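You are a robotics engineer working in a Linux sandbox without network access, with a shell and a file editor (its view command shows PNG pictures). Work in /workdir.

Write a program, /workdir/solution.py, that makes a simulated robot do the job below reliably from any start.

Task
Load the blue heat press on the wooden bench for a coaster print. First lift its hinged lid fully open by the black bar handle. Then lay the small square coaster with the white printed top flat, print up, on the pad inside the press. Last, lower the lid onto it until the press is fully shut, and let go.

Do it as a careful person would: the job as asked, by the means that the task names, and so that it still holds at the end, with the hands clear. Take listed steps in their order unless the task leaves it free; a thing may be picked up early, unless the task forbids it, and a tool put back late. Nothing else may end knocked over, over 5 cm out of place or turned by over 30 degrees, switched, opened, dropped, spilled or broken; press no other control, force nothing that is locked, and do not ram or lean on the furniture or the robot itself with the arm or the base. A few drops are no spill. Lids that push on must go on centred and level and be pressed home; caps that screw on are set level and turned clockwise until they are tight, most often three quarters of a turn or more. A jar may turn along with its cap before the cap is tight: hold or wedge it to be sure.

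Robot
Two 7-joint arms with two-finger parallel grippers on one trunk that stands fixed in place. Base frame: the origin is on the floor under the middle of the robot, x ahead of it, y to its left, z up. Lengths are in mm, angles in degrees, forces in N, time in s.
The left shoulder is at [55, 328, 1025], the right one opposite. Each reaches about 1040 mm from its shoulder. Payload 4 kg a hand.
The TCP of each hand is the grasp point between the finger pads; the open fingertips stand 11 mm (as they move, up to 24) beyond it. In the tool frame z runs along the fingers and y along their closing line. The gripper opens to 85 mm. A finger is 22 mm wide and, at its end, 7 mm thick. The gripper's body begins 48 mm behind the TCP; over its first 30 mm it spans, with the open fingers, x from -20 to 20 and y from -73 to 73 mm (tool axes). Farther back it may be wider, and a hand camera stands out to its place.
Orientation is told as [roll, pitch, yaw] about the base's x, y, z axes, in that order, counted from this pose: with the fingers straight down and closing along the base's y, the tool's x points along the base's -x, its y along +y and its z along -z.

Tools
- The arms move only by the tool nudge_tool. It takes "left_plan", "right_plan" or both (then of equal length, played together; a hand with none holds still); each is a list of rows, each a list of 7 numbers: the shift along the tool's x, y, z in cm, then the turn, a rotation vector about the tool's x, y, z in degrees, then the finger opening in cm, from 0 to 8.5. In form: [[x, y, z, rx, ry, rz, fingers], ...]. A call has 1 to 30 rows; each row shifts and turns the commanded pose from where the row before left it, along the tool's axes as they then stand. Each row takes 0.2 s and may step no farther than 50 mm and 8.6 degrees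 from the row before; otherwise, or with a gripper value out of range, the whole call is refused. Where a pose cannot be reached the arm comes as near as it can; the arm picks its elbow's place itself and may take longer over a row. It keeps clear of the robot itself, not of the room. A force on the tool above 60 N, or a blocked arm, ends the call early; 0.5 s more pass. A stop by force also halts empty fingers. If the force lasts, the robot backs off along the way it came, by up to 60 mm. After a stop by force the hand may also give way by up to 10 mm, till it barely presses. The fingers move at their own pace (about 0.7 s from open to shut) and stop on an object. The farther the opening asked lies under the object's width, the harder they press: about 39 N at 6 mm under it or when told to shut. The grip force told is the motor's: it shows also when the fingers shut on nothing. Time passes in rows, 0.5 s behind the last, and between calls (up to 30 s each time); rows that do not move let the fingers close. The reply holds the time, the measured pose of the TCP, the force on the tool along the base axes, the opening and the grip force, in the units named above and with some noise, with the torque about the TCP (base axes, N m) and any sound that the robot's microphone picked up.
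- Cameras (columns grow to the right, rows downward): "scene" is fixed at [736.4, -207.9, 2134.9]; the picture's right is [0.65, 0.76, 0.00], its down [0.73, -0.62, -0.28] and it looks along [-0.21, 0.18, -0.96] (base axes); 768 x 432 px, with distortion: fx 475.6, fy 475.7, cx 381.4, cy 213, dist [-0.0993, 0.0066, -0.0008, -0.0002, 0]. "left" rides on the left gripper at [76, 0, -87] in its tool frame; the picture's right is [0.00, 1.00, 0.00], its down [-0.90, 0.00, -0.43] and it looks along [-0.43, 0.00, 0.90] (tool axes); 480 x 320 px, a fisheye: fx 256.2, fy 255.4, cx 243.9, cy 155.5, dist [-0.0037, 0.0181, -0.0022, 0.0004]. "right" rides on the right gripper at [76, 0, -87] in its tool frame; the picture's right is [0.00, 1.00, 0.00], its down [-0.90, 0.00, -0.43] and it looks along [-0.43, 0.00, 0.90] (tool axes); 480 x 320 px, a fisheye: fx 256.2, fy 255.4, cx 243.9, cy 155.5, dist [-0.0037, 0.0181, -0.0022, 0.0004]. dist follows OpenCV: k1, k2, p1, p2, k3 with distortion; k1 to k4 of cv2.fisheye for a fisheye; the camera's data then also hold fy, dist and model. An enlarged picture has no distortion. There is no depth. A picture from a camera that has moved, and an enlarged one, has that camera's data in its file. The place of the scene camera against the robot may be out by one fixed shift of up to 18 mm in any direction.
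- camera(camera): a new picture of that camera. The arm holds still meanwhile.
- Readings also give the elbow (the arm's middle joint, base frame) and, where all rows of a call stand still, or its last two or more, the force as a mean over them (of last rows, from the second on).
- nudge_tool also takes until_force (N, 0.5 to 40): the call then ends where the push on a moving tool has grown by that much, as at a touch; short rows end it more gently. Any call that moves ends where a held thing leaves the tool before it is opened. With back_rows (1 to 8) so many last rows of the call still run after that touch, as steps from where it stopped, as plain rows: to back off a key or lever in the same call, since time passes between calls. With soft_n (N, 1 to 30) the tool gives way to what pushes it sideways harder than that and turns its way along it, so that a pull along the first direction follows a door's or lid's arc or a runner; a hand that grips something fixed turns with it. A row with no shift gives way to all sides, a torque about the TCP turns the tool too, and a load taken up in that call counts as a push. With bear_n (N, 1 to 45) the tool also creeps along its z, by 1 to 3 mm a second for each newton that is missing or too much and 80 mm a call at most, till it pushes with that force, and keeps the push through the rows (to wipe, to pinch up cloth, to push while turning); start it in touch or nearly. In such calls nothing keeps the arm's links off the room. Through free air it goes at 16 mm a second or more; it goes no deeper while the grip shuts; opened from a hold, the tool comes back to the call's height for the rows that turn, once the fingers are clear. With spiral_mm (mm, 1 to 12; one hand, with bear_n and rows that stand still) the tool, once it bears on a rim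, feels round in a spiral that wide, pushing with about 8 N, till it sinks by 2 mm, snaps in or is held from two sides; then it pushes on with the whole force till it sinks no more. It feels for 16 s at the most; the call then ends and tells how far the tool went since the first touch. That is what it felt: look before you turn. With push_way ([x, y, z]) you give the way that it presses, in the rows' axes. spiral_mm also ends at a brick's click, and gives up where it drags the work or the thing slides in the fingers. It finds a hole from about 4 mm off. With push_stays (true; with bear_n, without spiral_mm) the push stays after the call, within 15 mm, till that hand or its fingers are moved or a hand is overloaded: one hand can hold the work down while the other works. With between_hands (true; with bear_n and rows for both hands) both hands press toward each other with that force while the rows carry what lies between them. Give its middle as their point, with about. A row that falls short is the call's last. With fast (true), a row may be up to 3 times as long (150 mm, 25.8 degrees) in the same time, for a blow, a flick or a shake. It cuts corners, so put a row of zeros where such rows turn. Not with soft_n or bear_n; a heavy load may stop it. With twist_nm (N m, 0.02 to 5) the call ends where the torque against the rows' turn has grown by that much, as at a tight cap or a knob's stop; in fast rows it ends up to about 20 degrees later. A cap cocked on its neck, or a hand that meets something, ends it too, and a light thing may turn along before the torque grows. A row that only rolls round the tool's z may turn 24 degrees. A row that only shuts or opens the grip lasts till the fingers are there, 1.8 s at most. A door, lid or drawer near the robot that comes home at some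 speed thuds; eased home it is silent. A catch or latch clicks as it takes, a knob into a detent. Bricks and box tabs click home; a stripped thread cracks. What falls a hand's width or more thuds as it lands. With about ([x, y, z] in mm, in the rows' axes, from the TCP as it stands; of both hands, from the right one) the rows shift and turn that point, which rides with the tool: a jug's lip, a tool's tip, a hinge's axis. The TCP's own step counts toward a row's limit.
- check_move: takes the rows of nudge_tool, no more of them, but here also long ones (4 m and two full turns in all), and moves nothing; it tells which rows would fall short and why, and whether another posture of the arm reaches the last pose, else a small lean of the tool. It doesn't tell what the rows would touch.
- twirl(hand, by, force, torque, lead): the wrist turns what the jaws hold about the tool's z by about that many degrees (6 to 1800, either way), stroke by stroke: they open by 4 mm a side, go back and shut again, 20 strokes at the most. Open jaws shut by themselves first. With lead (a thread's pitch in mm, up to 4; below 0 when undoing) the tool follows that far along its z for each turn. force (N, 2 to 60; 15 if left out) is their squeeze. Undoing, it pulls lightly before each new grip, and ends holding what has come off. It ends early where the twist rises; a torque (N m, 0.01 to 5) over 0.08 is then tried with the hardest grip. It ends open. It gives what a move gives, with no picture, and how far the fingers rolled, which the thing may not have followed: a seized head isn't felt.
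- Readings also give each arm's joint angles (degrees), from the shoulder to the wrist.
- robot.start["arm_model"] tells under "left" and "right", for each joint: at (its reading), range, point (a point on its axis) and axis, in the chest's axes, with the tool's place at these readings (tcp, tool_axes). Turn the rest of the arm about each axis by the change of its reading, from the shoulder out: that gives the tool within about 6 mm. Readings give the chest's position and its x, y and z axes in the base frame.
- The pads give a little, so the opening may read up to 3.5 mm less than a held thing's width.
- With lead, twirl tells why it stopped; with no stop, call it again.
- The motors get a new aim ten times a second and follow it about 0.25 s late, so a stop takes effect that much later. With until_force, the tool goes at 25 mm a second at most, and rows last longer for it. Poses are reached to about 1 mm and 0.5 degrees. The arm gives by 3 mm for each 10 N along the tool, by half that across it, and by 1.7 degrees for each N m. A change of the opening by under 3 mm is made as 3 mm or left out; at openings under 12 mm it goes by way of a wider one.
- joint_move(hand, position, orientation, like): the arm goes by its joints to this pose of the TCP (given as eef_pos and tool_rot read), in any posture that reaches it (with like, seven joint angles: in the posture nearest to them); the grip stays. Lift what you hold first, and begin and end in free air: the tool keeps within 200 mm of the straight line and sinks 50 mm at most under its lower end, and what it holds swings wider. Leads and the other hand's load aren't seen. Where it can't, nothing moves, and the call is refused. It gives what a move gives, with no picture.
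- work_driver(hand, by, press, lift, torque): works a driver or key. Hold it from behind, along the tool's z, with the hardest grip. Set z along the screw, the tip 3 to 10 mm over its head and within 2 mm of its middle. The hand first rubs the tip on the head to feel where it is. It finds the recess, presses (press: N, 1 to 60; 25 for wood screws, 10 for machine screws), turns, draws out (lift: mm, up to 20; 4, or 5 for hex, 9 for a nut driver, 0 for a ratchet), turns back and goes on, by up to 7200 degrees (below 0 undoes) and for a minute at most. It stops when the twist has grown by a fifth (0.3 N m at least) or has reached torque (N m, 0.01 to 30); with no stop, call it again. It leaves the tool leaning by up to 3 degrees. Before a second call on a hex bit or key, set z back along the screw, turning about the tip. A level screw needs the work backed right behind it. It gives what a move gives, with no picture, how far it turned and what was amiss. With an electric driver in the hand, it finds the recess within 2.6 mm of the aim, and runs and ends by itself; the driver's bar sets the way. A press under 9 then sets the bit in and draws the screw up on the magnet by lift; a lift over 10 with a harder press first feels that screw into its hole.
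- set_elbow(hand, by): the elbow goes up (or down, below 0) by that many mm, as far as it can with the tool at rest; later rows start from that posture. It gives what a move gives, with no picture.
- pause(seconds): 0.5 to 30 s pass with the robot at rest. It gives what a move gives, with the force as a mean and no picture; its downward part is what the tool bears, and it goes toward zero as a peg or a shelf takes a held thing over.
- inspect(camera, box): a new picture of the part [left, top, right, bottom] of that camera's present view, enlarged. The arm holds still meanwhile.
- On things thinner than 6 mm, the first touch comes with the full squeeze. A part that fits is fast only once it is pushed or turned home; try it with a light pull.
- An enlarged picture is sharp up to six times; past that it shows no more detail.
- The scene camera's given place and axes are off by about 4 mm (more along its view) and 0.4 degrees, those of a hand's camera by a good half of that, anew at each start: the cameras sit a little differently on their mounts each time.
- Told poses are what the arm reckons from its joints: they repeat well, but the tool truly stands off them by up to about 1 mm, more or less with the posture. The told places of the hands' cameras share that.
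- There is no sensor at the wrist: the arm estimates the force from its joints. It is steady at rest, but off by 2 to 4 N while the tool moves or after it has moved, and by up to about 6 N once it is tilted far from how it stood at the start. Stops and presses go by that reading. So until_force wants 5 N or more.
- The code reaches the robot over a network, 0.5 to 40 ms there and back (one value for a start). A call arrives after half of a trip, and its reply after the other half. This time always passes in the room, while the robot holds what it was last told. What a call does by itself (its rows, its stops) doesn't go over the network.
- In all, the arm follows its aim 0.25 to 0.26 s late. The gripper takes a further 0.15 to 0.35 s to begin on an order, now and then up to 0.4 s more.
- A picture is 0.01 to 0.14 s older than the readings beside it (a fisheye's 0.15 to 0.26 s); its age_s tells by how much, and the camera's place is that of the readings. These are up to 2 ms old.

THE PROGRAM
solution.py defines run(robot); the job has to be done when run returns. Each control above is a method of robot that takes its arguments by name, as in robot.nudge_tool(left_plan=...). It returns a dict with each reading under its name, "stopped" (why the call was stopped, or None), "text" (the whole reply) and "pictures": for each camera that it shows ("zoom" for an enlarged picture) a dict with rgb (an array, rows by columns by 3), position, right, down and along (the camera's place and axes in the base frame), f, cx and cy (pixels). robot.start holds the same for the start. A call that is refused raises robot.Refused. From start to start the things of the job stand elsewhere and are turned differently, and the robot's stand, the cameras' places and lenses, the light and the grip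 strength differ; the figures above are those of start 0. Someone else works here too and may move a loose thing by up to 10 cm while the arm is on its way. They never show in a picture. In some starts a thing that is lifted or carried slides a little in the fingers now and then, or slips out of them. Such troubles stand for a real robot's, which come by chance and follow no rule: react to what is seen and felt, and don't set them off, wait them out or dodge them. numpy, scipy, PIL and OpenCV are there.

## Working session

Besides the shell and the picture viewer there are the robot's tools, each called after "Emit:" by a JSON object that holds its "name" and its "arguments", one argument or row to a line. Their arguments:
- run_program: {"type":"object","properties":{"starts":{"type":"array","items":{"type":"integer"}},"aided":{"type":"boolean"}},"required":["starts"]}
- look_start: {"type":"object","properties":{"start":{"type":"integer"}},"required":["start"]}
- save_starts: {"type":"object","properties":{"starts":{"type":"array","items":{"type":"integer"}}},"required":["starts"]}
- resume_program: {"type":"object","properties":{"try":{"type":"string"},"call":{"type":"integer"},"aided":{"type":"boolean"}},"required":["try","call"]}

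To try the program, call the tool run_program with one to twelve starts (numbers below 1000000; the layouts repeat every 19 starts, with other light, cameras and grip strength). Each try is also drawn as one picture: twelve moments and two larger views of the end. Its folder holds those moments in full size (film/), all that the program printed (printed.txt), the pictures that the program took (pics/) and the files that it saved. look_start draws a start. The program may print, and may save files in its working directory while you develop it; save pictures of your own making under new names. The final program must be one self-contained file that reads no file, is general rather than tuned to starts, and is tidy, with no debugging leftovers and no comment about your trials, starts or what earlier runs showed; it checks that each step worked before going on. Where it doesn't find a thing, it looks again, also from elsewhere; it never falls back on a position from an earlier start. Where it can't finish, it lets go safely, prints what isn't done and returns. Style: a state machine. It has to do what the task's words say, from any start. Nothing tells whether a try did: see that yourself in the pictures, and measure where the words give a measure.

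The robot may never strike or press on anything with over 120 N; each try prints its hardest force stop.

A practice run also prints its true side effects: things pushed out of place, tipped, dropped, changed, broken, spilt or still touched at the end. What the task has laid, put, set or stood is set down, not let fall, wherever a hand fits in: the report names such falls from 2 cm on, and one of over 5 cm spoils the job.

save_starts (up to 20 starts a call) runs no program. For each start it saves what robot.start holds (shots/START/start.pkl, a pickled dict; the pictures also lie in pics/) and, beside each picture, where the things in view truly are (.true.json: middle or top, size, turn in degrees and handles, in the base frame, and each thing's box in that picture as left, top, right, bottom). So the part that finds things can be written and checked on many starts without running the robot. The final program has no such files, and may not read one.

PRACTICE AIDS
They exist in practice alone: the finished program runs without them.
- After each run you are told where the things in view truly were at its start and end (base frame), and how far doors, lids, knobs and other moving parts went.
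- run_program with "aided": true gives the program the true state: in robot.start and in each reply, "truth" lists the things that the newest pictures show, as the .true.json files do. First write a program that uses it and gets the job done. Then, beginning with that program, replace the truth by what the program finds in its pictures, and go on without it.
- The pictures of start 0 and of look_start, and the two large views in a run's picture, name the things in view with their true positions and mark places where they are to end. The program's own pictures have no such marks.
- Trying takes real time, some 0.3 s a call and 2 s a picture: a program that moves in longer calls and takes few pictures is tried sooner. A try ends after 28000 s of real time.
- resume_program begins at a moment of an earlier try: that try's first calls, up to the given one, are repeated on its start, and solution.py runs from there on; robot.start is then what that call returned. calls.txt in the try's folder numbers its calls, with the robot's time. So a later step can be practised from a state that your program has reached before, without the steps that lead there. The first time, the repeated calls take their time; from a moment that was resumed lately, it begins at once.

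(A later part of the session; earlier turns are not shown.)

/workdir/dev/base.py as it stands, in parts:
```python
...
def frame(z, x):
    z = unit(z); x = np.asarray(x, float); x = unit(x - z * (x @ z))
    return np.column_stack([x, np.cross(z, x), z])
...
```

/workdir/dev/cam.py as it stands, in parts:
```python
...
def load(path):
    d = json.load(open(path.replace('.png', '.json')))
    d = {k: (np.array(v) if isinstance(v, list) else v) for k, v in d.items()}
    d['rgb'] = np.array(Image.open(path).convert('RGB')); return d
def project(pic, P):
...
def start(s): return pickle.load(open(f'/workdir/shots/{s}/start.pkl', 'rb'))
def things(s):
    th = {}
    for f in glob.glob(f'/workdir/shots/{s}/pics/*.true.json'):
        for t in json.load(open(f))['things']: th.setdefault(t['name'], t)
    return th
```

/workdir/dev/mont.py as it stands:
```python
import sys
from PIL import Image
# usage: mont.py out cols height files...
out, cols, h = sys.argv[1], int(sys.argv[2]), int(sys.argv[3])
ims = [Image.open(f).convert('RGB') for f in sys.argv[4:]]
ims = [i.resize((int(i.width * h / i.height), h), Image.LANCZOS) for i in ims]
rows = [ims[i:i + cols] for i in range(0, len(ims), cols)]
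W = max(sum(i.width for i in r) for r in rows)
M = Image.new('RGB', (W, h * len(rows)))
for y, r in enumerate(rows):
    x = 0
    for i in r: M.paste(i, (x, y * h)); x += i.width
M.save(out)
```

View /tmp/o.png

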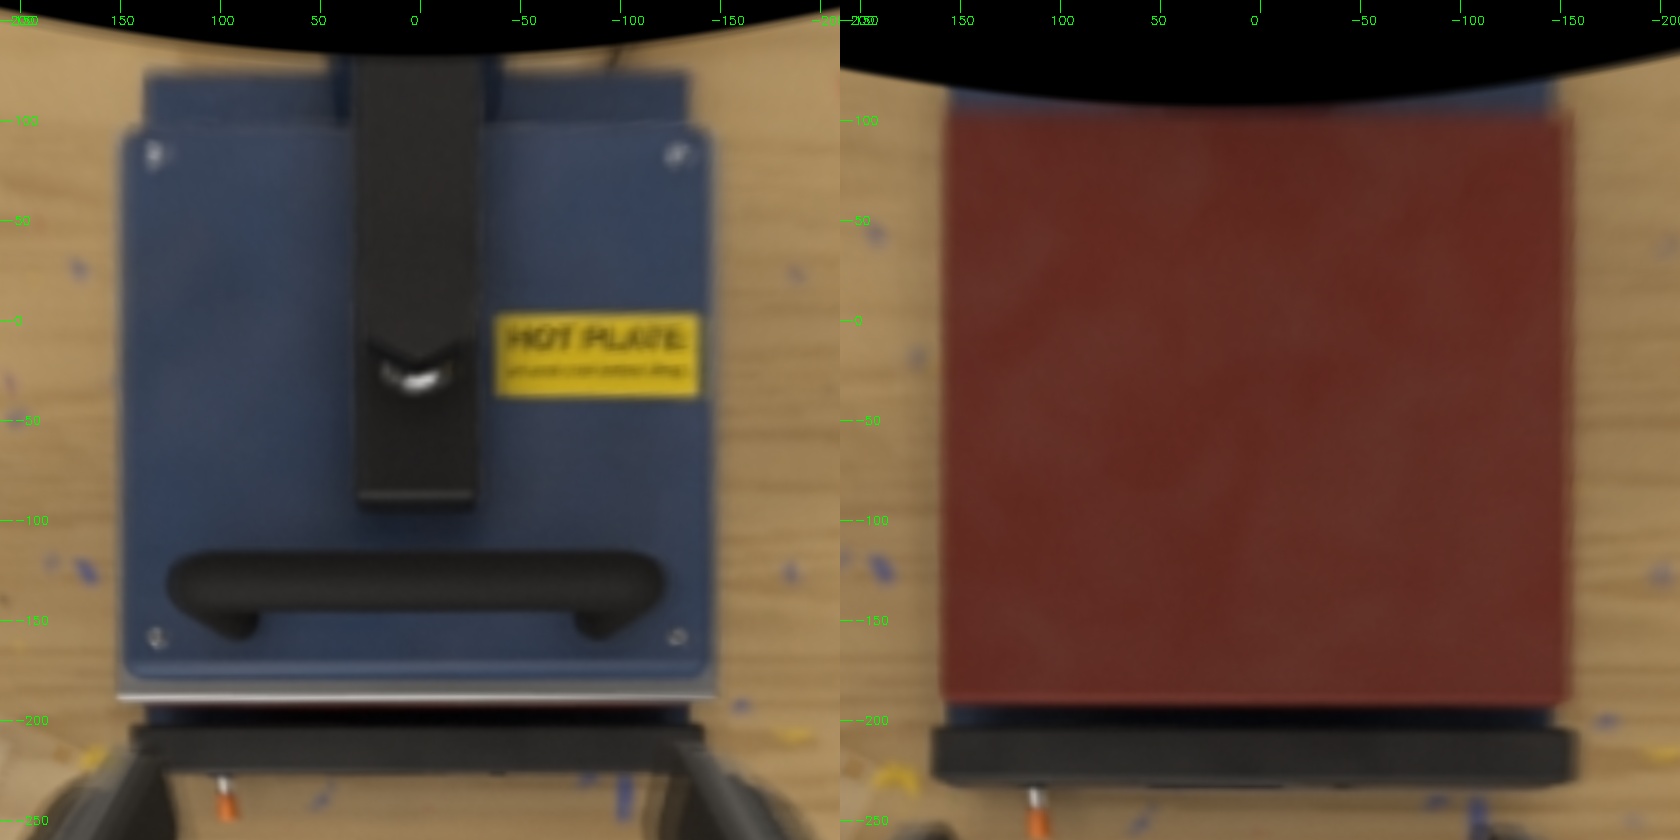

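```bash
cd /workdir; cat > /tmp/a.py <<'E'
import sys; sys.path.insert(0,'dev')
from cam import *
A=[]
for s in (0,2,6,10,13,14):
    th=things(s); c=th['wood coaster']; P=np.array(c['centre']); P[2]=905
    f=sorted(glob.glob(f'runs/010_start{s}/pics/*_left.png'))
    pic=load(f[1]); a=np.radians(c['yaw']); u=np.array([np.cos(a),np.sin(a),0]); v=np.array([-np.sin(a),np.cos(a),0])
    g=np.arange(-70,70,.5); U,V=np.meshgrid(g,-g)
    uv=project(pic,P+U[...,None]*u+V[...,None]*v).astype(np.float32)
    A.append(cv2.remap(pic['rgb'],uv[...,0],uv[...,1],cv2.INTER_LINEAR))
    im=A[-1].astype(float)
    print(s,'paper',im[60:90,100:180].mean((0,1)).round(),'wood',im[2:15,100:180].mean((0,1)).round())
A.append(np.mean(A,0).astype(np.uint8))
Image.fromarray(np.hstack(A)).save('/tmp/o.png')
m=A[-1].astype(float); b=np.log(m[...,2]+5)
for name,prof in (('u',b[90:110].mean(0)),('v',b[:,90:110].mean(1))):
    d=np.diff(prof); print(name, g[np.argmax(d[:70])]+.25, g[210+np.argmin(d[210:])]+.25)
o=np.log((m[...,0]+5)/(m[...,2]+5))>1.1
n,l,st,ce=cv2.connectedComponentsWithStats(o.astype(np.uint8)); print(st[1:],ce[1:]/2-70)
E
python3 /tmp/a.py; python3 - <<'E'
import sys; sys.path.insert(0,'/workdir/dev')
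from cam import *
m=start(0)['arm_model']['left']
for k in m: print(k, m[k])
print(start(0).keys()); print(start(0)['text'][:1500])
E
```

```text
0 paper [244. 231. 202.] wood [193. 153.  91.]
2 paper [207. 204. 200.] wood [159. 132.  93.]
6 paper [176. 179. 173.] wood [137. 115.  78.]
10 paper [199. 188. 172.] wood [159. 124.  80.]
13 paper [255. 255. 248.] wood [209. 177. 117.]
14 paper [202. 194. 184.] wood [158. 127.  84.]
u -48.75 49.75
v -46.75 45.25
[[ 52  71  15  14 174]
 [217 199  12  10  94]] [[-40.51436782 -31.3362069 ]
 [ 41.07446809  31.80319149]]
at [-106.58, -14.57, -83.31, 89.71, -14.5, 91.97, -156.98]
range [[-175.0, 175.0], [-126.0, 126.0], [-175.0, 175.0], [2.0, 145.0], [-175.0, 175.0], [-117.0, 117.0], [-175.0, 175.0]]
point [[60.0, 330.0, -128.4], [54.8, 328.5, 0.0], [63.8, 275.9, 203.6], [81.4, 219.5, 405.6], [275.6, 295.2, 411.2], [373.2, 336.4, 414.8], [373.2, 336.1, 247.3]]
axis [[0.0, 0.0, -1.0], [-0.9584, -0.2853, 0.0], [0.0718, -0.2411, 0.9678], [-0.3859, 0.8881, 0.2498], [0.9201, 0.3902, 0.0341], [-0.3904, 0.9206, -0.0004], [-0.0001, -0.0005, -1.0]]
slides [False, False, False, False, False, False, False]
tcp [373.2, 336.1, 105.3]
tool_axes [[-1.0, 0.0006, 0.0001], [0.0006, 1.0, -0.0005], [-0.0001, -0.0005, -1.0]]
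dict_keys(['stopped', 'text', 't', 'left_eef_pos', 'left_tool_rot', 'left_force', 'left_moment', 'left_gripper_width', 'left_grasp_force', 'left_joint angles', 'left_elbow', 'right_eef_pos', 'right_tool_rot', 'right_force', 'right_moment', 'right_gripper_width', 'right_grasp_force', 'right_joint angles', 'right_elbow', 'chest position', 'chest axes', 'pictures', 'arm_model'])
t: 0.0
left_eef_pos: [373.0, 336.2, 1130.1]
left_tool_rot: [0.0, 0.0, 0.0]
left_force: [0.0, 0.0, 0.0]
left_moment: [0.0, 0.0, 0.0]
left_gripper_width: 85.2
left_grasp_force: 0.1
left_joint angles: [-106.6, -14.6, -83.3, 89.7, -14.5, 92.0, -157.0]
left_elbow: [80.8, 220.1, 1430.1]
right_eef_pos: [374.0, -335.3, 1129.1]
right_tool_rot: [0.0, -0.1, 0.1]
right_force: [0.0, 0.0, 0.0]
right_moment: [0.0, 0.0, 0.0]
right_gripper_width: 85.2
right_grasp_force: 0.0
right_joint angles: [-109.7, -22.0, -76.3, 89.9, -21.5, 95.1, -147.5]
right_elbow: [106.1, -173.0, 1412.9]
chest position: [0.1, -0.1, 1024.7]
chest axes: [[1.0, 0.0, 0.0], [0.0, 1.0, 0.0], [0.0, 0.0, 1.0]]
```

View /tmp/o.png

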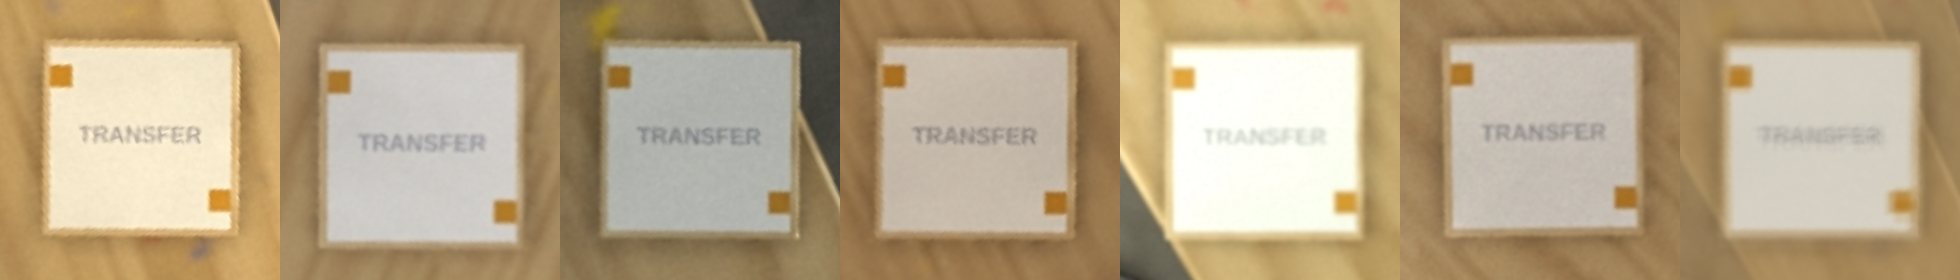

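```bash
cd /workdir; ls runs/006_start4/pics/*.png runs/008_start4/pics/*.png runs/009_start4/pics/*.png | sed 's/.*runs.//' | tr '\n' ' '; python3 dev/mont.py /tmp/m1.png 5 260 $(ls runs/006_start4/pics/*_left.png | tail -n 8) $(ls runs/008_start4/pics/*_right.png | tail -n 10)
```

```text
006_start4/pics/015_scene.png 006_start4/pics/016_scene.png 006_start4/pics/020_left.png 006_start4/pics/022_left.png 006_start4/pics/028_left.png 006_start4/pics/030_left.png 006_start4/pics/034_left.png 006_start4/pics/038_left.png 006_start4/pics/040_left.png 006_start4/pics/042_left.png 006_start4/pics/045_scene.png 008_start4/pics/048_scene.png 008_start4/pics/049_right.png 008_start4/pics/054_right.png 008_start4/pics/056_right.png 008_start4/pics/058_right.png 008_start4/pics/060_right.png 008_start4/pics/063_right.png 008_start4/pics/065_right.png 008_start4/pics/068_left.png 008_start4/pics/075_right.png 008_start4/pics/077_right.png 008_start4/pics/081_left.png 009_start4/pics/066_right.png 009_start4/pics/067_right.png 009_start4/pics/071_left.png 009_start4/pics/077_right.png 009_start4/pics/079_right.png 009_start4/pics/083_left.png 009_start4/pics/084_right.png 009_start4/pics/089_right.png 009_start4/pics/094_right.png 009_start4/pics/097_right.png 009_start4/pics/099_right.png 009_start4/pics/101_right.png 009_start4/pics/103_right.png 009_start4/pics/105_right.png 009_start4/pics/107_right.png 009_start4/pics/109_right.png 009_start4/pics/112_right.png 009_start4/pics/116_right.png 
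```

View /tmp/m1.png

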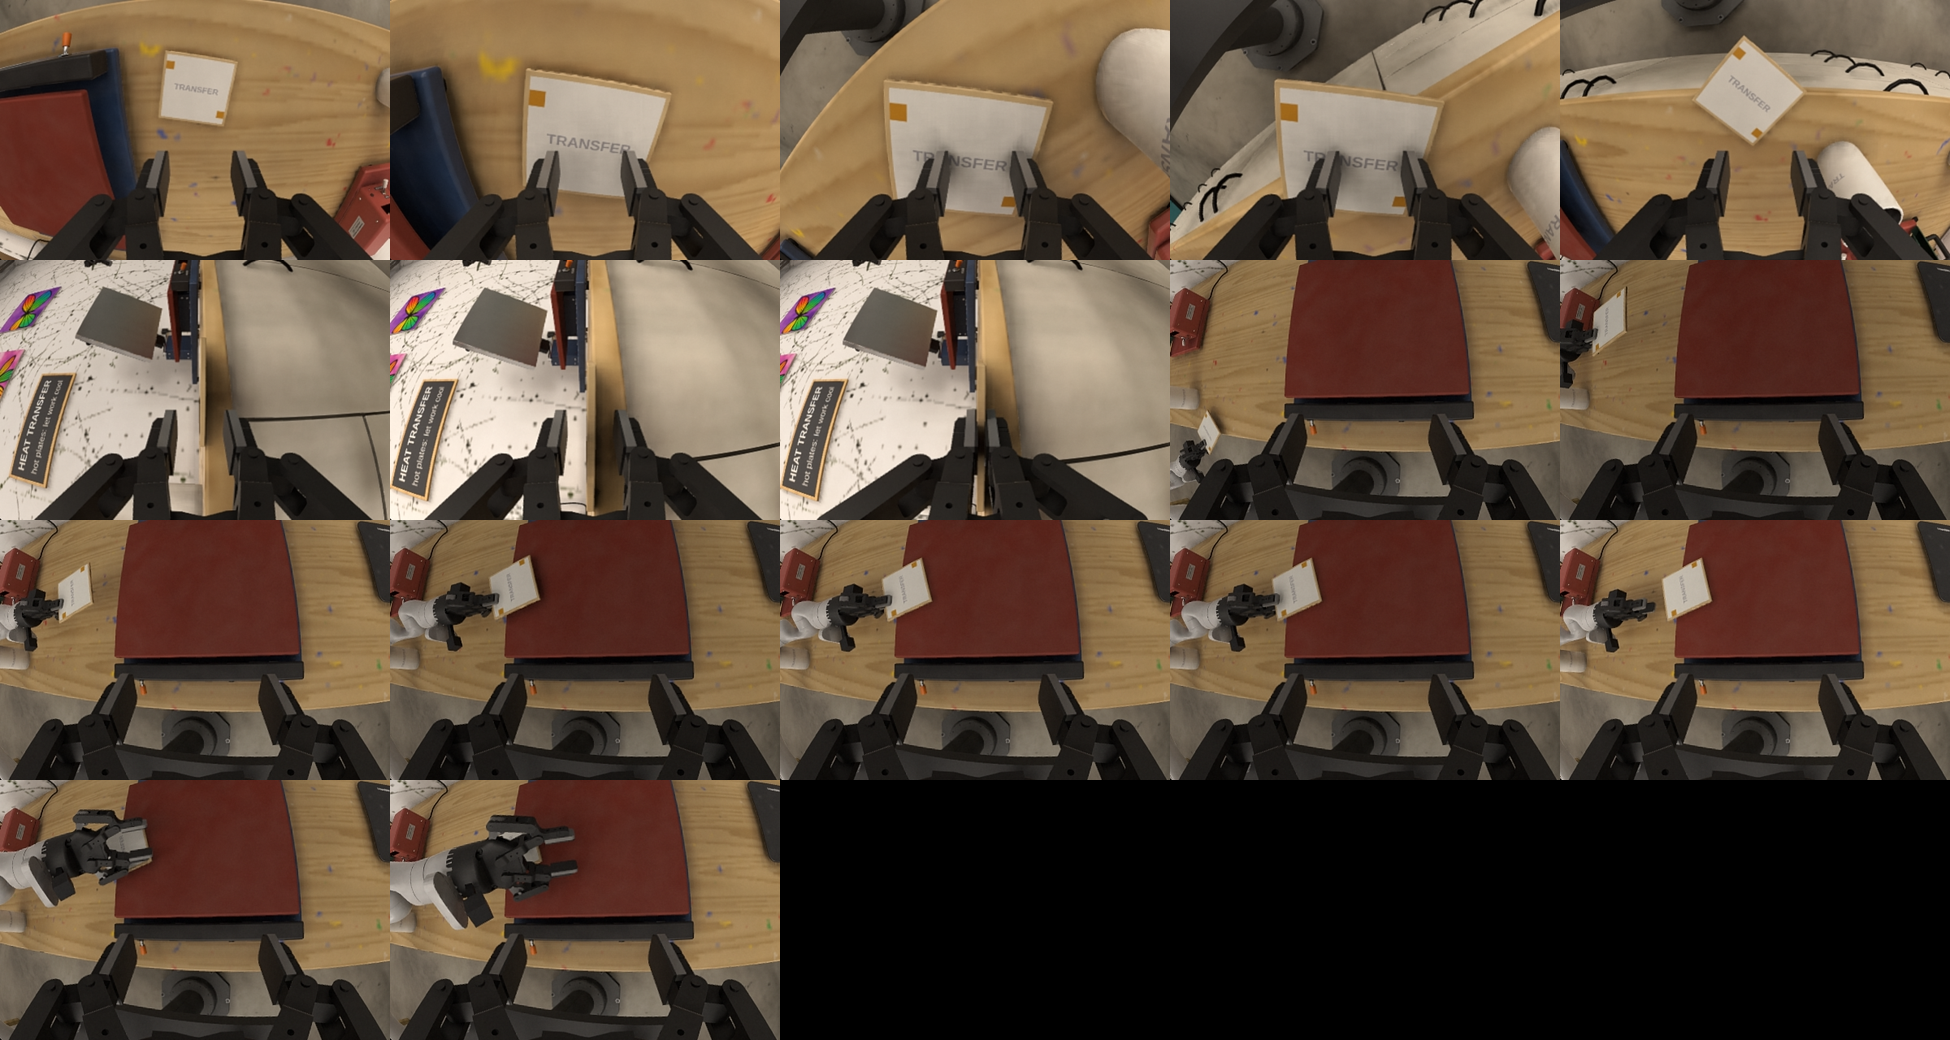

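```bash
cd /workdir; cat > dev/p1.py <<'E'
"""Loads a heat press: opens its lid, lays the coaster on its pad and shuts the lid.

The right hand works the lid and watches the pad. The left hand slides the coaster until it
overhangs the bench, pinches it by its faces, lays it on the pad and slides it to the middle.
Lengths are in mm, angles in degrees. A pose is (x, y, z, yaw) in the base frame.
"""
import cv2
import numpy as np
from scipy.optimize import minimize
from scipy.spatial.transform import Rotation

AHEAD, LEFT, UP = np.eye(3)
TOOL_DOWN = np.diag([-1.0, 1.0, -1.0])

# The press in its own frame: on the bench under its middle, x toward its hinge.
HINGE = np.array([170.0, 0.0, 150.0])
BAR = np.array([-150.0, 0.0, 215.0])
BAR_RADIUS = 12.0
POST_Y, POST_FOOT_X = 88.0, -150.0
LID_TOP, LID_FRONT, LID_HALF = 137.0, -179.0, 148.0
LABEL = (-39.0, 3.0, -139.0, -38.0)
PAD = (-190.0, 110.0, -158.0, 158.0)
PAD_TOP = 92.0
LID_OPEN = 60.0

# The coaster in its own frame: in the middle of its top.
THICKNESS = 5.0
PRINT_HALF = 46.0
TAPES = np.array([[-40.0, 31.0, 0.0], [40.0, -31.0, 0.0]])

# Tints: weights on the logarithms of red, green and blue, so a colour cast drops out of a contrast.
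BLUE = np.array([-1.0, 0.0, 1.0])
YELLOW = np.array([0.0, 1.0, -1.0])
RED = np.array([1.0, -1.0, 0.0])
PALE = np.array([0.0, 0.0, 1.0])
WOOD, BLACK = -BLUE, -PALE


# ---------------------------------------------------------------- geometry

def unit(v):
    return v / np.linalg.norm(v, axis=-1, keepdims=True)


def yawed(angle):
    c, s = np.cos(np.radians(angle)), np.sin(np.radians(angle))
    return np.array([[c, -s, 0.0], [s, c, 0.0], [0.0, 0.0, 1.0]])


def pitched(angle):
    c, s = np.cos(np.radians(angle)), np.sin(np.radians(angle))
    return np.array([[c, 0.0, s], [0.0, 1.0, 0.0], [-s, 0.0, c]])


def to_base(pose, points):
    return np.asarray(points, float) @ yawed(pose[3]).T + pose[:3]


def to_local(pose, points):
    return (np.asarray(points, float) - pose[:3]) @ yawed(pose[3])


def on_lid(points, angle):
    """Where points of the shut lid are, in the press's frame, with the lid raised by angle."""
    return (np.asarray(points, float) - HINGE) @ pitched(angle).T + HINGE


def grid(xs, ys):
    x, y = np.meshgrid(xs, ys, indexing="ij")
    return np.stack([x, y, np.zeros(x.shape)], -1)


# ---------------------------------------------------------------- pictures

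class View:
    """A picture and its camera, read at points of the room."""

    def __init__(self, picture):
        self.lens = picture
        self.eye = np.array(picture["position"], float)
        self.axes = np.array([picture["right"], picture["down"], picture["along"]], float)
        self.log = np.log(cv2.GaussianBlur(np.asarray(picture["rgb"], np.float32), (0, 0), 0.7) + 8)

    def pixels(self, points):
        x, y, z = np.moveaxis((points - self.eye) @ self.axes.T, -1, 0)
        k = self.lens.get("dist", np.zeros(5))
        if self.lens.get("model") == "fisheye":
            r = np.hypot(x, y) + 1e-9
            t = np.arctan2(r, z)
            scale = t * (1 + k[0] * t**2 + k[1] * t**4 + k[2] * t**6 + k[3] * t**8) / r
            u, v, seen = x * scale, y * scale, t < 1.25
        else:
            x, y = x / np.maximum(z, 1.0), y / np.maximum(z, 1.0)
            r2 = x * x + y * y
            scale = 1 + k[0] * r2 + k[1] * r2**2 + k[4] * r2**3
            u = x * scale + 2 * k[2] * x * y + k[3] * (r2 + 2 * x * x)
            v = y * scale + k[2] * (r2 + 2 * y * y) + 2 * k[3] * x * y
            seen = r2 < 2
        u = self.lens["cx"] + self.lens["f"] * u
        v = self.lens["cy"] + self.lens.get("fy", self.lens["f"]) * v
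        return np.where(seen[..., None], np.stack([u, v], -1), -99)

    def colours(self, points):
        """Logarithmic colours at a two-dimensional array of points; NaN outside the picture."""
        return cv2.remap(self.log, self.pixels(points).astype(np.float32), None, cv2.INTER_LINEAR,
                         borderMode=cv2.BORDER_CONSTANT, borderValue=(np.nan,) * 3)

    def ray(self, pixel):
        """The direction in which a pixel looks."""
        way = self.axes[2]
        for _ in range(30):
            miss = (pixel - self.pixels(self.eye + 100 * way)) / self.lens["f"]
            way = unit(way + 0.4 * miss @ self.axes[:2])
        return way

    def contrast(self, outline, reach):
        """How much stronger its tint is inside than outside, at each point of an outline."""
        points, outward, tints = outline
        step = np.reshape(reach, (-1, 1, 1)) * outward
        inside, outside = np.split(self.colours(np.concatenate([points - step, points + step])), 2)
        return np.nan_to_num(((inside - outside) * tints).sum(-1))


# An outline is an array (3, n, 3) of points on a thing's borders, outward normals and tints.

def border(a, b, outward, tint, count=12):
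    points = np.linspace(a, b, 2 * count + 1)[1::2]
    return np.stack(np.broadcast_arrays(points, outward, tint))


def rectangle(x0, x1, y0, y1, z, tint, count=12):
    return np.hstack([border((x0, y0, z), (x0, y1, z), -AHEAD, tint, count),
                      border((x1, y0, z), (x1, y1, z), AHEAD, tint, count),
                      border((x0, y0, z), (x1, y0, z), -LEFT, tint, count),
                      border((x0, y1, z), (x1, y1, z), LEFT, tint, count)])


def rod(a, b, eye, count):
    """The two sides of a black rod of the handle, as seen from eye."""
    across = unit(np.cross(b - a, a - eye))
    return np.hstack([border(a + BAR_RADIUS * way, b + BAR_RADIUS * way, way, BLACK, count)
                      for way in (across, -across)])


def placed(outline, pose):
    return np.stack([to_base(pose, outline[0]), outline[1] @ yawed(pose[3]).T, outline[2]])


LID_OUTLINE = np.hstack([
    rectangle(*LABEL, LID_TOP, YELLOW, 6),
    border((LID_FRONT, -130, LID_TOP - 5), (LID_FRONT, 130, LID_TOP - 5), -AHEAD, BLUE),
    border((-160, -LID_HALF, LID_TOP - 5), (80, -LID_HALF, LID_TOP - 5), -LEFT, BLUE),
    border((-160, LID_HALF, LID_TOP - 5), (80, LID_HALF, LID_TOP - 5), LEFT, BLUE)])
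PAD_OUTLINE = rectangle(*PAD, PAD_TOP, RED)
PRINT_OUTLINE = rectangle(-PRINT_HALF, PRINT_HALF, -PRINT_HALF, PRINT_HALF, 0, PALE)
EDGE_OUTLINE = border((0, -250, 0), (0, 250, 0), -AHEAD, WOOD, 60)


def handle_outline(view, press, angle):
    eye = to_local(press, view.eye)
    parts = [rod(*on_lid([BAR - 70 * LEFT, BAR + 70 * LEFT], angle), eye, 12)]
    for y in (-POST_Y, POST_Y):
        post = [(POST_FOOT_X, y, LID_TOP + 10), (BAR[0], y, BAR[2] - 25)]
        parts.append(rod(*on_lid(post, angle), eye, 3))
    return placed(np.hstack(parts), press)


def press_outline(view, press):
    return np.hstack([placed(LID_OUTLINE, press), handle_outline(view, press, 0)])


def match(view, outline, reach):
    return np.tanh(view.contrast(outline, reach) / 0.6).mean()


def support(view, outline):
    """The share of an outline that the picture bears out."""
    return (view.contrast(outline, 2.5 * pixel_size(view, outline)) > 0.2).mean()


def pixel_size(view, outline):
    return np.linalg.norm(outline[0].mean(0) - view.eye) / view.lens["f"]


def fit(view, outline_at, guess, steps):
    """Refines guess until outline_at(guess) lies on the picture's borders. A step of 0 holds a value."""
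    best = np.array(guess, float)
    moves = np.diag(np.array(steps, float))[np.flatnonzero(steps)]
    pixel = pixel_size(view, outline_at(best))
    for size, reach in ((1.0, (3, 6, 10, 16)), (0.4, (pixel, 2 * pixel, 4 * pixel)), (0.15, (pixel, 1.8 * pixel))):
        simplex = size * np.vstack([np.zeros(len(moves)), np.eye(len(moves))])
        found = minimize(lambda x: -match(view, outline_at(best + x @ moves), reach), simplex[0],
                         method="Nelder-Mead", options={"initial_simplex": simplex, "xatol": 0.02, "fatol": 1e-3})
        best = best + found.x @ moves
    return best
E
cat > /tmp/cal.py <<'E'
import sys; sys.path.insert(0,'dev')
import cam, glob, p1
from p1 import *
D=[]
for s in (0,2,6,10,13,14):
    th=cam.things(s); pv=th['heat press lid']['pivot']; pose=np.array([pv[0]-170,pv[1],900,0.])
    f=sorted(glob.glob(f'runs/010_start{s}/pics/*_right.png'))
    D.append((pose,[View(cam.load(x)) for x in f[1:5]]))
def opt(fn,x0,idx):
    def c(x): return -sum(match(vs[i],fn(x,vs[i],pose),(1.2,2.5,4)) for pose,vs in D for i in idx)
    x0=np.array(x0,float); r=minimize(c,x0,method='Nelder-Mead',options=dict(initial_simplex=np.vstack([x0,x0+2*np.eye(len(x0))]),maxfev=1500)); return r.x.round(1), round(-r.fun/6/len(idx),3)
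print('label',opt(lambda x,v,p:placed(rectangle(*x,YELLOW),p),[*LABEL,137],(0,1)))
print('lid sides',opt(lambda x,v,p:placed(np.hstack([border((-160,x[0],x[2]),(80,x[0],x[2]),-LEFT,BLUE),border((-160,x[1],x[2]),(80,x[1],x[2]),LEFT,BLUE)]),p),[-148,148,132],(0,1)))
print('lid front',opt(lambda x,v,p:placed(border((x[0],-130,x[1]),(x[0],130,x[1]),-AHEAD,BLUE),p),[-179,132],(0,1)))
def bar(x,v,p):
    p1.BAR_RADIUS=x[2]; return placed(rod(np.array([x[0],-70,x[1]]),np.array([x[0],70,x[1]]),to_local(p,v.eye),12),p)
print('bar',opt(bar,[-150,215,12],(0,1)))
def post(x,v,p):
    p1.BAR_RADIUS=x[3]; a=59.7 if v.eye[2]>1450 else 0
    return placed(np.hstack([rod(*on_lid([(x[0],y,147),(x[1],y,190)],a),to_local(p,v.eye),6) for y in (-x[2],x[2])]),p)
print([v.eye for v in D[0][1]])
print('post',opt(post,[-155,-150,88,12],(1,2)))
print('pad',opt(lambda x,v,p:placed(rectangle(*x,92,RED),p),[-192,103,-157,157],(3,)))
E
python3 /tmp/cal.py
```

```text
label (array([ -39. ,    0.3, -138. ,  -39.6,  139.6]), np.float64(0.751))
lid sides (array([-151.4,  151.7,  128.8]), np.float64(0.476))
lid front (array([-178.4,  122.9]), np.float64(0.491))
bar (array([-149.1,  211.6,   11.9]), np.float64(0.663))
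[array([ 531.5, -198.8, 1393.8]), array([ 480. , -191.1, 1257.1]), array([ 701.7, -191.3, 1503. ]), array([ 492.5, -179.7, 1363.8])]
post (array([-156.2, -156.1,   85.1,   11.1]), np.float64(0.691))
pad (array([-195.3,  102.7, -155.2,  158.6]), np.float64(0.411))
```

```bash
cd /workdir; python3 - <<'E'
import re
s=open('dev/p1.py').read()
s=s.replace('''BAR = np.array([-150.0, 0.0, 215.0])
BAR_RADIUS = 12.0
POST_Y, POST_FOOT_X = 88.0, -150.0
LID_TOP, LID_FRONT, LID_HALF = 137.0, -179.0, 148.0
LABEL = (-39.0, 3.0, -139.0, -38.0)
PAD = (-190.0, 110.0, -158.0, 158.0)
PAD_TOP = 92.0
''','''BAR = np.array([-150.0, 0.0, 213.0])
BAR_RADIUS = 12.0
POST_X, POST_Y = -156.0, 85.0
LID_TOP, LID_RIM, LID_FRONT, LID_HALF = 140.0, 127.0, -179.0, 152.0
LABEL = (-39.0, 0.5, -138.5, -40.0)
PAD = (-195.0, 103.0, -157.0, 157.0)
PAD_TOP = 92.0
''')
s=s.replace("LID_TOP - 5","LID_RIM")
s=s.replace("post = [(POST_FOOT_X, y, LID_TOP + 10), (BAR[0], y, BAR[2] - 25)]","post = [(POST_X, y, LID_TOP + 8), (POST_X, y, BAR[2] - 25)]")
s+='''

def find_press(view):
    """The pose of the shut press, searched along the ray through its yellow label; or None."""
    yellow = (view.log @ YELLOW > 1.0) & (view.log @ RED < 0.4)
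    _, _, stats, middles = cv2.connectedComponentsWithStats(yellow.astype(np.uint8))
    areas = stats[1:, cv2.CC_STAT_AREA]
    label = np.array([np.mean(LABEL[:2]), np.mean(LABEL[2:]), LID_TOP])
    for blob in np.argsort(-areas)[:3]:
        ray = view.ray(middles[blob + 1])
        guesses = [np.append(view.eye + distance * ray - yawed(yaw) @ label, yaw)
                   for distance in np.geomspace(200, 2000, 70) for yaw in range(-36, 37, 6)]
        guess = max(guesses, key=lambda pose: match(view, press_outline(view, pose), (6, 12, 18)))
        press = refit_press(view, guess)
        if press is not None:
            return press
    return None


def refit_press(view, guess):
    press = fit(view, lambda pose: press_outline(view, pose), guess, (8, 8, 12, 2))
    return press if support(view, press_outline(view, press)) > 0.7 else None


def refit_pad(view, guess):
    """The pose of the open press by its red pad; or None."""
    press = fit(view, lambda pose: placed(PAD_OUTLINE, pose), guess, (6, 6, 0, 1))
    return press if support(view, placed(PAD_OUTLINE, press)) > 0.55 else None


def find_lid_angle(view, press):
    """How far the lid is raised, by its handle; or None."""
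    def outline_at(angle):
        return handle_outline(view, press, angle[0])
    guess = max(np.arange(-1.0, LID_OPEN + 3), key=lambda angle: match(view, outline_at([angle]), (4, 8)))
    angle = fit(view, outline_at, [guess], [1.0])
    return angle[0] if support(view, outline_at(angle)) > 0.65 else None


def find_bench_edge(view, near, spread):
    """The pose of the bench's front edge, x toward the bench, within spread of the pose near; or None."""
    def pose_at(values):
        return np.append(to_base(near, values[0] * AHEAD), near[3] + values[1])

    def outline_at(values):
        return placed(EDGE_OUTLINE, pose_at(values))
    guesses = [(shift, turn) for shift in np.arange(-spread, spread + 1, 4.0) for turn in (-4, -2, 0, 2, 4)]
    guess = max(guesses, key=lambda values: match(view, outline_at(values), (4, 8, 12)))
    values = fit(view, outline_at, guess, (3, 1))
    return pose_at(values) if support(view, outline_at(values)) > 0.3 else None


def find_coaster(view, middle, spread):
    """The pose of the coaster's printed top, level with middle and within spread of it; or None."""
    cell, half = 3.0, 23
    span = np.arange(-int(spread / cell) - half, int(spread / cell) + half + 1) * cell
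    points = grid(span, span) + middle[:3]
    pale = view.colours(points) @ PALE
    if np.isnan(pale).all():
        return None
    floor = np.nanpercentile(pale, 40)
    pale = np.fmax(pale, floor).astype(np.float32)
    patch = grid(*[np.arange(-half, half + 1) * cell] * 2)
    yaws = np.arange(0, 90, 7.5)
    scores = []
    for yaw in yaws:
        square = (np.abs(patch @ yawed(yaw)).max(-1) < PRINT_HALF).astype(np.float32)
        scores.append(cv2.matchTemplate(pale, square, cv2.TM_CCOEFF_NORMED))
    best, which = np.max(scores, 0), np.argmax(scores, 0)
    for _ in range(5):
        i, j = np.unravel_index(best.argmax(), best.shape)
        if best[i, j] < 0.3:
            break
        best[max(i - 12, 0):i + 13, max(j - 12, 0):j + 13] = 0
        guess = np.append(points[i + half, j + half], yaws[which[i, j]])
        coaster = fit(view, lambda pose: placed(PRINT_OUTLINE, pose), guess, (4, 4, 0, 4))
        if support(view, placed(PRINT_OUTLINE, coaster)) > 0.55 and shows_print(view, coaster):
            return coaster
    return None


def shows_print(view, coaster):
    """Whether the square is evenly white but for an orange tape where the print has one."""
    sheet = view.colours(to_base(coaster, grid(*[np.linspace(-30, 30, 7)] * 2))).reshape(-1, 3)
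    sheet = sheet[~np.isnan(sheet).any(1)]
    if len(sheet) < 25:
        return False
    white = np.percentile(sheet, 70, axis=0)
    tapes = view.colours(to_base(coaster, [TAPES, TAPES @ yawed(90)]))
    orange = ((tapes - white) @ WOOD > 0.5) & (tapes[..., 0] > white[0] - 0.6)
    return bool((np.abs(sheet - white).max(1) < 0.35).mean() > 0.55 and orange.any())
'''
open('dev/p1.py','w').write(s)
E
cat > /tmp/t1.py <<'E'
import sys; sys.path.insert(0,'dev')
import cam, glob, p1, time
from p1 import *
np.set_printoptions(suppress=True,precision=1)
def cerr(c,t): 
    return None if c is None else np.r_[c[:2]-t['centre'][:2], (c[3]-t['yaw']+45)%90-45]
for s in range(19):
    th=cam.things(s); pv=th['heat press lid']['pivot']; pose=np.array([pv[0]-170,pv[1],900,0.])
    v=View(cam.start(s)['pictures']['scene']); t=time.time()
    p=find_press(v); t1=time.time()
    if p is None: print(s,'NO PRESS'); continue
    e=find_bench_edge(v,np.append(to_base(p,[-330,300,0]),p[3]),100)
    c=find_coaster(v,to_base(p,[0,300,5]),600)
    print(s,p-pose,round(support(v,press_outline(v,p)),2),'edge',e is not None and (round(e[0]-pose[0]+300,1),round(e[3],1),round(support(v,placed(EDGE_OUTLINE,e)),2)),'coaster',cerr(c,th['wood coaster']), c is not None and round(support(v,placed(PRINT_OUTLINE,c)),2), round(t1-t,1), round(time.time()-t1,1))
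for s in (0,2,6,10,13,14):
    th=cam.things(s); pv=th['heat press lid']['pivot']; pose=np.array([pv[0]-170,pv[1],900,0.])
    R=[View(cam.load(x)) for x in sorted(glob.glob(f'runs/010_start{s}/pics/*_right.png'))[1:]]
    L=[View(cam.load(x)) for x in sorted(glob.glob(f'runs/010_start{s}/pics/*_left.png'))[1:]]
    p=find_press(R[0]); p2=refit_press(R[1],p); p3=refit_pad(R[3],p)
    print(s,p-pose,round(support(R[0],press_outline(R[0],p)),2),p2-pose,round(support(R[1],press_outline(R[1],p2)),2),'pad',p3-pose,round(support(R[3],placed(PAD_OUTLINE,p3)),2))
    print('    angles',[[None if a is None else round(a,1) for a in [find_lid_angle(v,q) for v in R]] for q in (p,p2,pose)])
    e=find_bench_edge(L[1],np.append(to_base(pose,[-310,450,0]),0),40)
    print('    coaster',[cerr(find_coaster(v,to_base(pose,[-100,450,5]),300),th['wood coaster']) for v in L+[R[0],R[3]]],'edge',e is not None and (round(e[0]-pose[0]+300,1),round(e[3],1),round(support(L[1],placed(EDGE_OUTLINE,e)),2)))
E
python3 /tmp/t1.py 2>&1 | sed 's/np.float64//g; s/array//g'
```

```text
0 [-5.8 -5.4 28.7 -0.6] 0.8 edge ((-0.5), (-0.9), (0.73)) coaster [ -4.5 -11.2  -0. ] 0.94 1.5 0.3
1 [-3.4  5.1 -8.   0. ] 1.0 edge ((-4.5), (-0.6), (0.73)) coaster [-3.4 10.  -0.4] 0.96 0.8 0.2
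2 [-3.1  4.7 -5.6  0.4] 0.95 edge ((-1.1), (-0.8), (0.82)) coaster [-2.1  6.1 -0.6] 0.98 1.0 0.2
3 [ 5.  -7.5 -5.7  0. ] 0.99 edge ((6.5), (-0.2), (0.57)) coaster [ 6.4 -4.6  0.1] 0.94 1.0 0.3
4 [10.3  1.4  4.7  0.4] 0.83 edge ((11.7), (1.0), (0.92)) coaster [9.3 2.8 1.1] 0.94 1.5 0.3
5 [-8.8 -2.3 -5.  -0.3] 0.94 edge ((-8.6), (-0.3), (0.63)) coaster [-8.2  1.6  0.7] 0.96 1.0 0.2
6 [ -3.  -18.6 -14.2  -0.2] 0.88 edge ((0.8), (-0.6), (0.9)) coaster [ -1.1 -15.8   0.2] 0.94 0.9 0.2
7 [-0.  -5.6 -2.1 -0.5] 0.93 edge ((1.8), (-0.1), (1.0)) coaster [ 0.5 -3.9  0.4] 0.94 0.8 0.2
8 [-6.4 -3.6 -7.9 -1.5] 0.97 edge ((-5.4), (-0.2), (1.0)) coaster [-7.1 -1.3  0.1] 0.94 1.0 0.2
9 [ 3.4 -2.9 -0.4  0.7] 1.0 edge ((1.2), (0.2), (0.6)) coaster [ 1.5 -2.6  0.4] 0.94 1.1 0.2
10 [  6.3   0.7 -23.1   0.1] 0.92 edge ((4.9), (0.2), (1.0)) coaster [ 4.6  5.9 -0.5] 0.96 1.1 0.2
11 [-4.8  5.8 -3.3 -1.3] 0.98 edge ((-3.3), (0.1), (0.92)) coaster [-5.1  3.1  0.7] 0.96 1.1 0.2
12 [  0.6  -5.6 -12.4  -0.5] 0.85 edge ((1.4), (-0.1), (0.98)) coaster [-0.7 -3.8  1.1] 0.94 1.1 0.2
13 [  2.9 -15.7  -9.   -0.7] 0.94 edge ((9.1), (-1.0), (0.8)) coaster [  6.5 -22.    0.7] 0.96 1.1 0.2
14 [17.5  1.2 -1.8 -2.1] 0.97 edge ((23.1), (-0.5), (0.7)) coaster [19.1 -0.8  0.8] 0.96 1.1 0.2
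15 [ -7.7 -13.3  -1.6   0.4] 0.82 edge ((-5.8), (-0.5), (0.85)) coaster [ -5.5 -12.4   0.1] 0.96 1.1 0.2
16 [  1.1 -10.5  -4.8   0.1] 1.0 edge ((1.6), (0.1), (1.0)) coaster [-0.4 -7.8  0.5] 0.96 1.1 0.2
17 [ 18.   -5.5 -13.3  -1.1] 0.97 edge ((17.6), (0.8), (0.77)) coaster [16.7 -7.2  0.5] 0.94 1.1 0.2
18 [  2.7  11.1 -21.5   0.9] 0.96 edge ((1.2), (0.6), (0.77)) coaster [1.  8.9 0.1] 0.94 1.1 0.2
0 [ 1.6  2.5 -3.3  0.4] 0.94 [ 0.5  1.4 -2.4  0.2] 0.92 pad [ 0.2  4.9 -3.3 -0.2] 1.0
    angles [[(-0.1), (-0.0), (60.1), None], [(0.3), (0.0), (60.1), None], [(0.2), (-0.2), (59.9), None]]
    coaster [([ 0.4, -1.5,  0.9]), ([ 0.5, -1.8,  1. ]), ([ 2.1, -2.4, -0.4]), ([ 0.3,  2. , -0.9])] edge ((4.7), (0.1), (0.5))
2 [ 1.4  3.3 -4.   1. ] 0.95 [ 0.5  0.9 -2.2  0.5] 0.92 pad [-0.4  3.6 -4.   0. ] 1.0
    angles [[(-0.1), (0.1), (59.9), None], [(0.1), (0.0), (59.8), None], [(0.1), (-0.2), (59.7), None]]
    coaster [([ 1.9, -2.7,  0.4]), ([ 2.1, -1.2,  0.3]), None, ([-3.2, -3.5, -0.3])] edge ((0.9), (0.2), (0.98))
6 [1.3 1.5 1.7 0.4] 0.92 [-2.1  4.1  1.3  1.2] 0.91 pad [ 0.8  1.6  1.7 -0.4] 0.88
    angles [[(-0.0), (-0.7), (59.6), None], [(1.3), (-0.0), (60.2), None], [(0.7), (-0.2), (60.0), None]]
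    coaster [([ 1.2, -1. ,  0.6]), ([-2.5,  3.7, -0. ]), None, ([ 4.2,  4.2, -0.3])] edge ((1.7), (-0.5), (0.77))
10 [ 1.   1.   0.8 -0.3] 0.93 [-1.6  0.3  3.   0.1] 0.91 pad [0.5 2.5 0.8 0. ] 0.85
    angles [[(-0.1), (-0.1), (59.3), None], [None, (0.0), (59.5), None], [(0.4), (0.2), (59.6), None]]
    coaster [([ 2.6, -1.6,  0.4]), ([ 1.9, -2.3,  0.4]), ([ 3.7,  4.1, -0.9]), ([ 0.8,  5.4, -1. ])] edge ((4.6), (-0.3), (1.0))
13 [ 0.1 -4.8 -0.5 -0.3] 0.94 [-1.2 -2.6  2.9  0.1] 0.91 pad [-0.6 -2.4 -0.5 -0.1] 0.9
    angles [[(-0.0), (0.3), (60.2), None], [(0.1), (0.0), (60.0), None], [(-0.0), (0.2), (60.2), None]]
    coaster [([ 2.4, -1.2,  0.9]), ([1.7, 0.6, 0.9]), ([ 2.1, -1.8, -0.9]), ([ 0.1, -1.2, -0.6])] edge ((5.0), (0.0), (0.7))
14 [ 1.   1.5 -3.8  0. ] 0.94 [ 0.7 -2.1 -1.4 -0.5] 0.91 pad [ 0.6 -1.  -3.8 -0.4] 0.92
    angles [[(0.0), (0.4), (60.3), None], [(-0.2), (0.1), (60.0), None], [(0.0), (0.0), (60.0), None]]
    coaster [([3.1, 0.5, 1.6]), ([-3.2, -0.7,  1.3]), ([ 0.3,  0.3, -0.6]), ([ 4.1, -0.2, -0.8])] edge ((1.4), (0.4), (1.0))
```

```bash
cd /workdir; cat > /tmp/t2.py <<'E'
import sys; sys.path.insert(0,'dev')
import cam, glob, p1, time
from p1 import *
np.set_printoptions(suppress=True,precision=0,linewidth=200)
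for s in (0,2,6,10,13,14):
    th=cam.things(s); pv=th['heat press lid']['pivot']; e=pv[0]-470
    v=View(cam.load(sorted(glob.glob(f'runs/010_start{s}/pics/*_left.png'))[-1]))
    xs=np.arange(-8,12,1.); ys=np.r_[np.arange(380,480,2.)]
    c=np.exp(np.nanmean(v.colours(grid(e+xs,ys)+[0,0,900]),1))-8
    print(s,v.eye[0]-e); print(c[:,0]); print(c[:,2])
    out=[]
    for tint in ([1,0,-1],[1,0,-.6],[1,0,0]):
        p1.EDGE_OUTLINE[2]=tint
        r=find_bench_edge(v,np.array([e-10,280,900,0.]),40); out.append(round(r[0]-e,1))
    print(out)
# coaster while touched / in hand
import json
for f in sorted(glob.glob('runs/006_start4/pics/*_left.png'))[:5]+sorted(glob.glob('runs/008_start4/pics/*_right.png'))[:7]:
    v=View(cam.load(f)); t=[x for x in json.load(open(f.replace('.png','.true.json')))['things'] if x['name']=='wood coaster'] if glob.glob(f.replace('.png','.true.json')) else None
    z=905 if 'left' in f else {'049':905,'054':1102,'056':1032,'058':1007}.get(f[-13:-10],997)
    c=find_coaster(v,np.array([480,100,z]),350); print(f[-14:],None if c is None else (c.round(1).tolist(),support(v,placed(PRINT_OUTLINE,c))), t and t[0]['centre'])
E
python3 /tmp/t2.py 2>&1 | sed 's/np.float64//g; s/array//g'; grep coaster runs/006_start4/printed.txt runs/008_start4/printed.txt | cut -c1-130
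```

```text
0 44.89999999999998
[143. 143. 143. 143. 142. 142. 142. 142. 142. 142. 141. 141. 142. 149. 172. 210. 230. 226. 214. 207.]
[104. 103. 103. 103. 103. 103. 102. 102. 102. 102. 102. 100.  97.  96. 106. 127. 135. 122. 108. 101.]
[(6.5), (6.1), (6.3)]
2 44.30000000000001
[129. 129. 129. 129. 129. 129. 129. 130. 138. 157. 185. 207. 213. 208. 201. 198. 197. 197. 196. 196.]
[114. 113. 113. 113. 113. 112. 111. 109. 109. 117. 132. 143. 141. 132. 125. 121. 120. 120. 119. 119.]
[(0.6), (1.4), (1.7)]
6 43.30000000000001
[ 99.  99.  99.  98.  98.  98.  98.  98.  98.  98.  99. 104. 122. 154. 180. 181. 169. 158. 153. 152.]
[ 89.  88.  88.  88.  88.  88.  88.  87.  87.  86.  84.  84.  92. 111. 125. 118. 103.  92.  88.  87.]
[(1.9), (3.1), (3.3)]
10 18.30000000000001
[105. 104. 104. 104. 104. 104. 104. 104. 104. 104. 103. 103. 105. 110. 124. 148. 170. 177. 172. 165.]
[ 80.  80.  79.  79.  79.  79.  79.  79.  79.  79.  78.  77.  76.  75.  79.  90. 100.  99.  91.  84.]
[(4.7), (5.8), (6.1)]
13 43.60000000000002
[171. 170. 170. 170. 169. 169. 169. 169. 168. 168. 168. 169. 173. 183. 201. 222. 236. 240. 237. 232.]
[147. 146. 146. 146. 145. 145. 145. 144. 144. 143. 142. 140. 138. 138. 142. 148. 151. 147. 140. 134.]
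[(5.0), (6.1), (6.3)]
14 44.19999999999999
[118. 118. 118. 118. 118. 118. 118. 119. 125. 138. 158. 174. 180. 177. 174. 172. 172. 172. 173. 173.]
[ 97.  97.  96.  97.  96.  96.  95.  93.  91.  92.  99. 104. 102.  97.  93.  92.  93.  93.  94.  94.]
[(1.5), (2.2), (2.5)]
s/020_left.png ([489.2, 31.2, 905.0, 81.7], (0.9375)) None
s/022_left.png ([488.3, 31.8, 905.0, 80.7], (0.875)) None
s/028_left.png ([446.1, 267.6, 905.0, 46.2], (0.6875)) None
s/030_left.png None None
s/034_left.png ([360.3, 268.2, 905.0, 49.7], (0.9166666666666666)) None
/049_right.png None None
/054_right.png ([595.8, 5.7, 1102.0, 15.5], (0.8958333333333334)) None
/056_right.png ([594.9, 5.1, 1032.0, 16.7], (0.8958333333333334)) None
/058_right.png ([597.2, -107.1, 1007.0, 17.7], (0.8333333333333334)) None
/060_right.png ([597.0, -105.7, 997.0, 17.6], (0.875)) None
/063_right.png ([596.2, -103.4, 997.0, 18.1], (0.9375)) None
/065_right.png ([596.1, -103.2, 997.0, 18.3], (0.9583333333333334)) None
runs/006_start4/printed.txt:   coaster {'centre': [487.0, 34.0, 902.0], 'yaw': 81.0, 'tilt': 0}
runs/006_start4/printed.txt:   coaster {'centre': [487.0, 34.0, 902.0], 'yaw': 81.0, 'tilt': 0}
runs/006_start4/printed.txt:   coaster {'centre': [487.0, 34.0, 902.0], 'yaw': 81.0, 'tilt': 0}
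runs/006_start4/printed.txt:   coaster {'centre': [443.0, 267.0, 902.0], 'yaw': 49.0, 'tilt': 0}
runs/006_start4/printed.txt:   coaster {'centre': [360.0, 270.0, 902.0], 'yaw': 49.0, 'tilt': 0}
runs/006_start4/printed.txt:   coaster {'centre': [358.0, 269.0, 902.0], 'yaw': 49.0, 'tilt': 0}
runs/006_start4/printed.txt:   coaster {'centre': [358.0, 269.0, 902.0], 'yaw': 49.0, 'tilt': 0}
runs/006_start4/printed.txt:   coaster {'centre': [358.0, 269.0, 902.0], 'yaw': 49.0, 'tilt': 0}
runs/006_start4/printed.txt:   coaster {'centre': [358.0, 269.0, 903.0], 'yaw': 49.0, 'tilt': 0}
runs/006_start4/printed.txt:   coaster {'centre': [358.0, 269.0, 923.0], 'yaw': 49.0, 'tilt': 0}
runs/008_start4/printed.txt:   coaster {'centre': [358.0, 269.0, 923.0], 'yaw': 49.0, 'tilt': 0}
runs/008_start4/printed.txt:   coaster {'centre': [592.0, 1.0, 1099.0], 'yaw': 17.0, 'tilt': 0}
runs/008_start4/printed.txt:   coaster {'centre': [591.0, 2.0, 1029.0], 'yaw': 17.0, 'tilt': 0}
runs/008_start4/printed.txt:   coaster {'centre': [592.0, -107.0, 1004.0], 'yaw': 17.0, 'tilt': 0}
runs/008_start4/printed.txt:   coaster {'centre': [592.0, -106.0, 995.0], 'yaw': 17.0, 'tilt': 0}
runs/008_start4/printed.txt:   coaster {'centre': [592.0, -106.0, 995.0], 'yaw': 17.0, 'tilt': 0}
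runs/008_start4/printed.txt:   coaster {'centre': [592.0, -106.0, 995.0], 'yaw': 17.0, 'tilt': 0}
runs/008_start4/printed.txt:   coaster {'centre': [592.0, -106.0, 995.0], 'yaw': 17.0, 'tilt': 0}
runs/008_start4/printed.txt:   coaster {'centre': [592.0, -106.0, 995.0], 'yaw': 17.0, 'tilt': 0}
runs/008_start4/printed.txt:   coaster {'centre': [592.0, -106.0, 995.0], 'yaw': 17.0, 'tilt': 0}
runs/008_start4/printed.txt:   coaster {'centre': [592.0, -106.0, 995.0], 'yaw': 17.0, 'tilt': 0}
```

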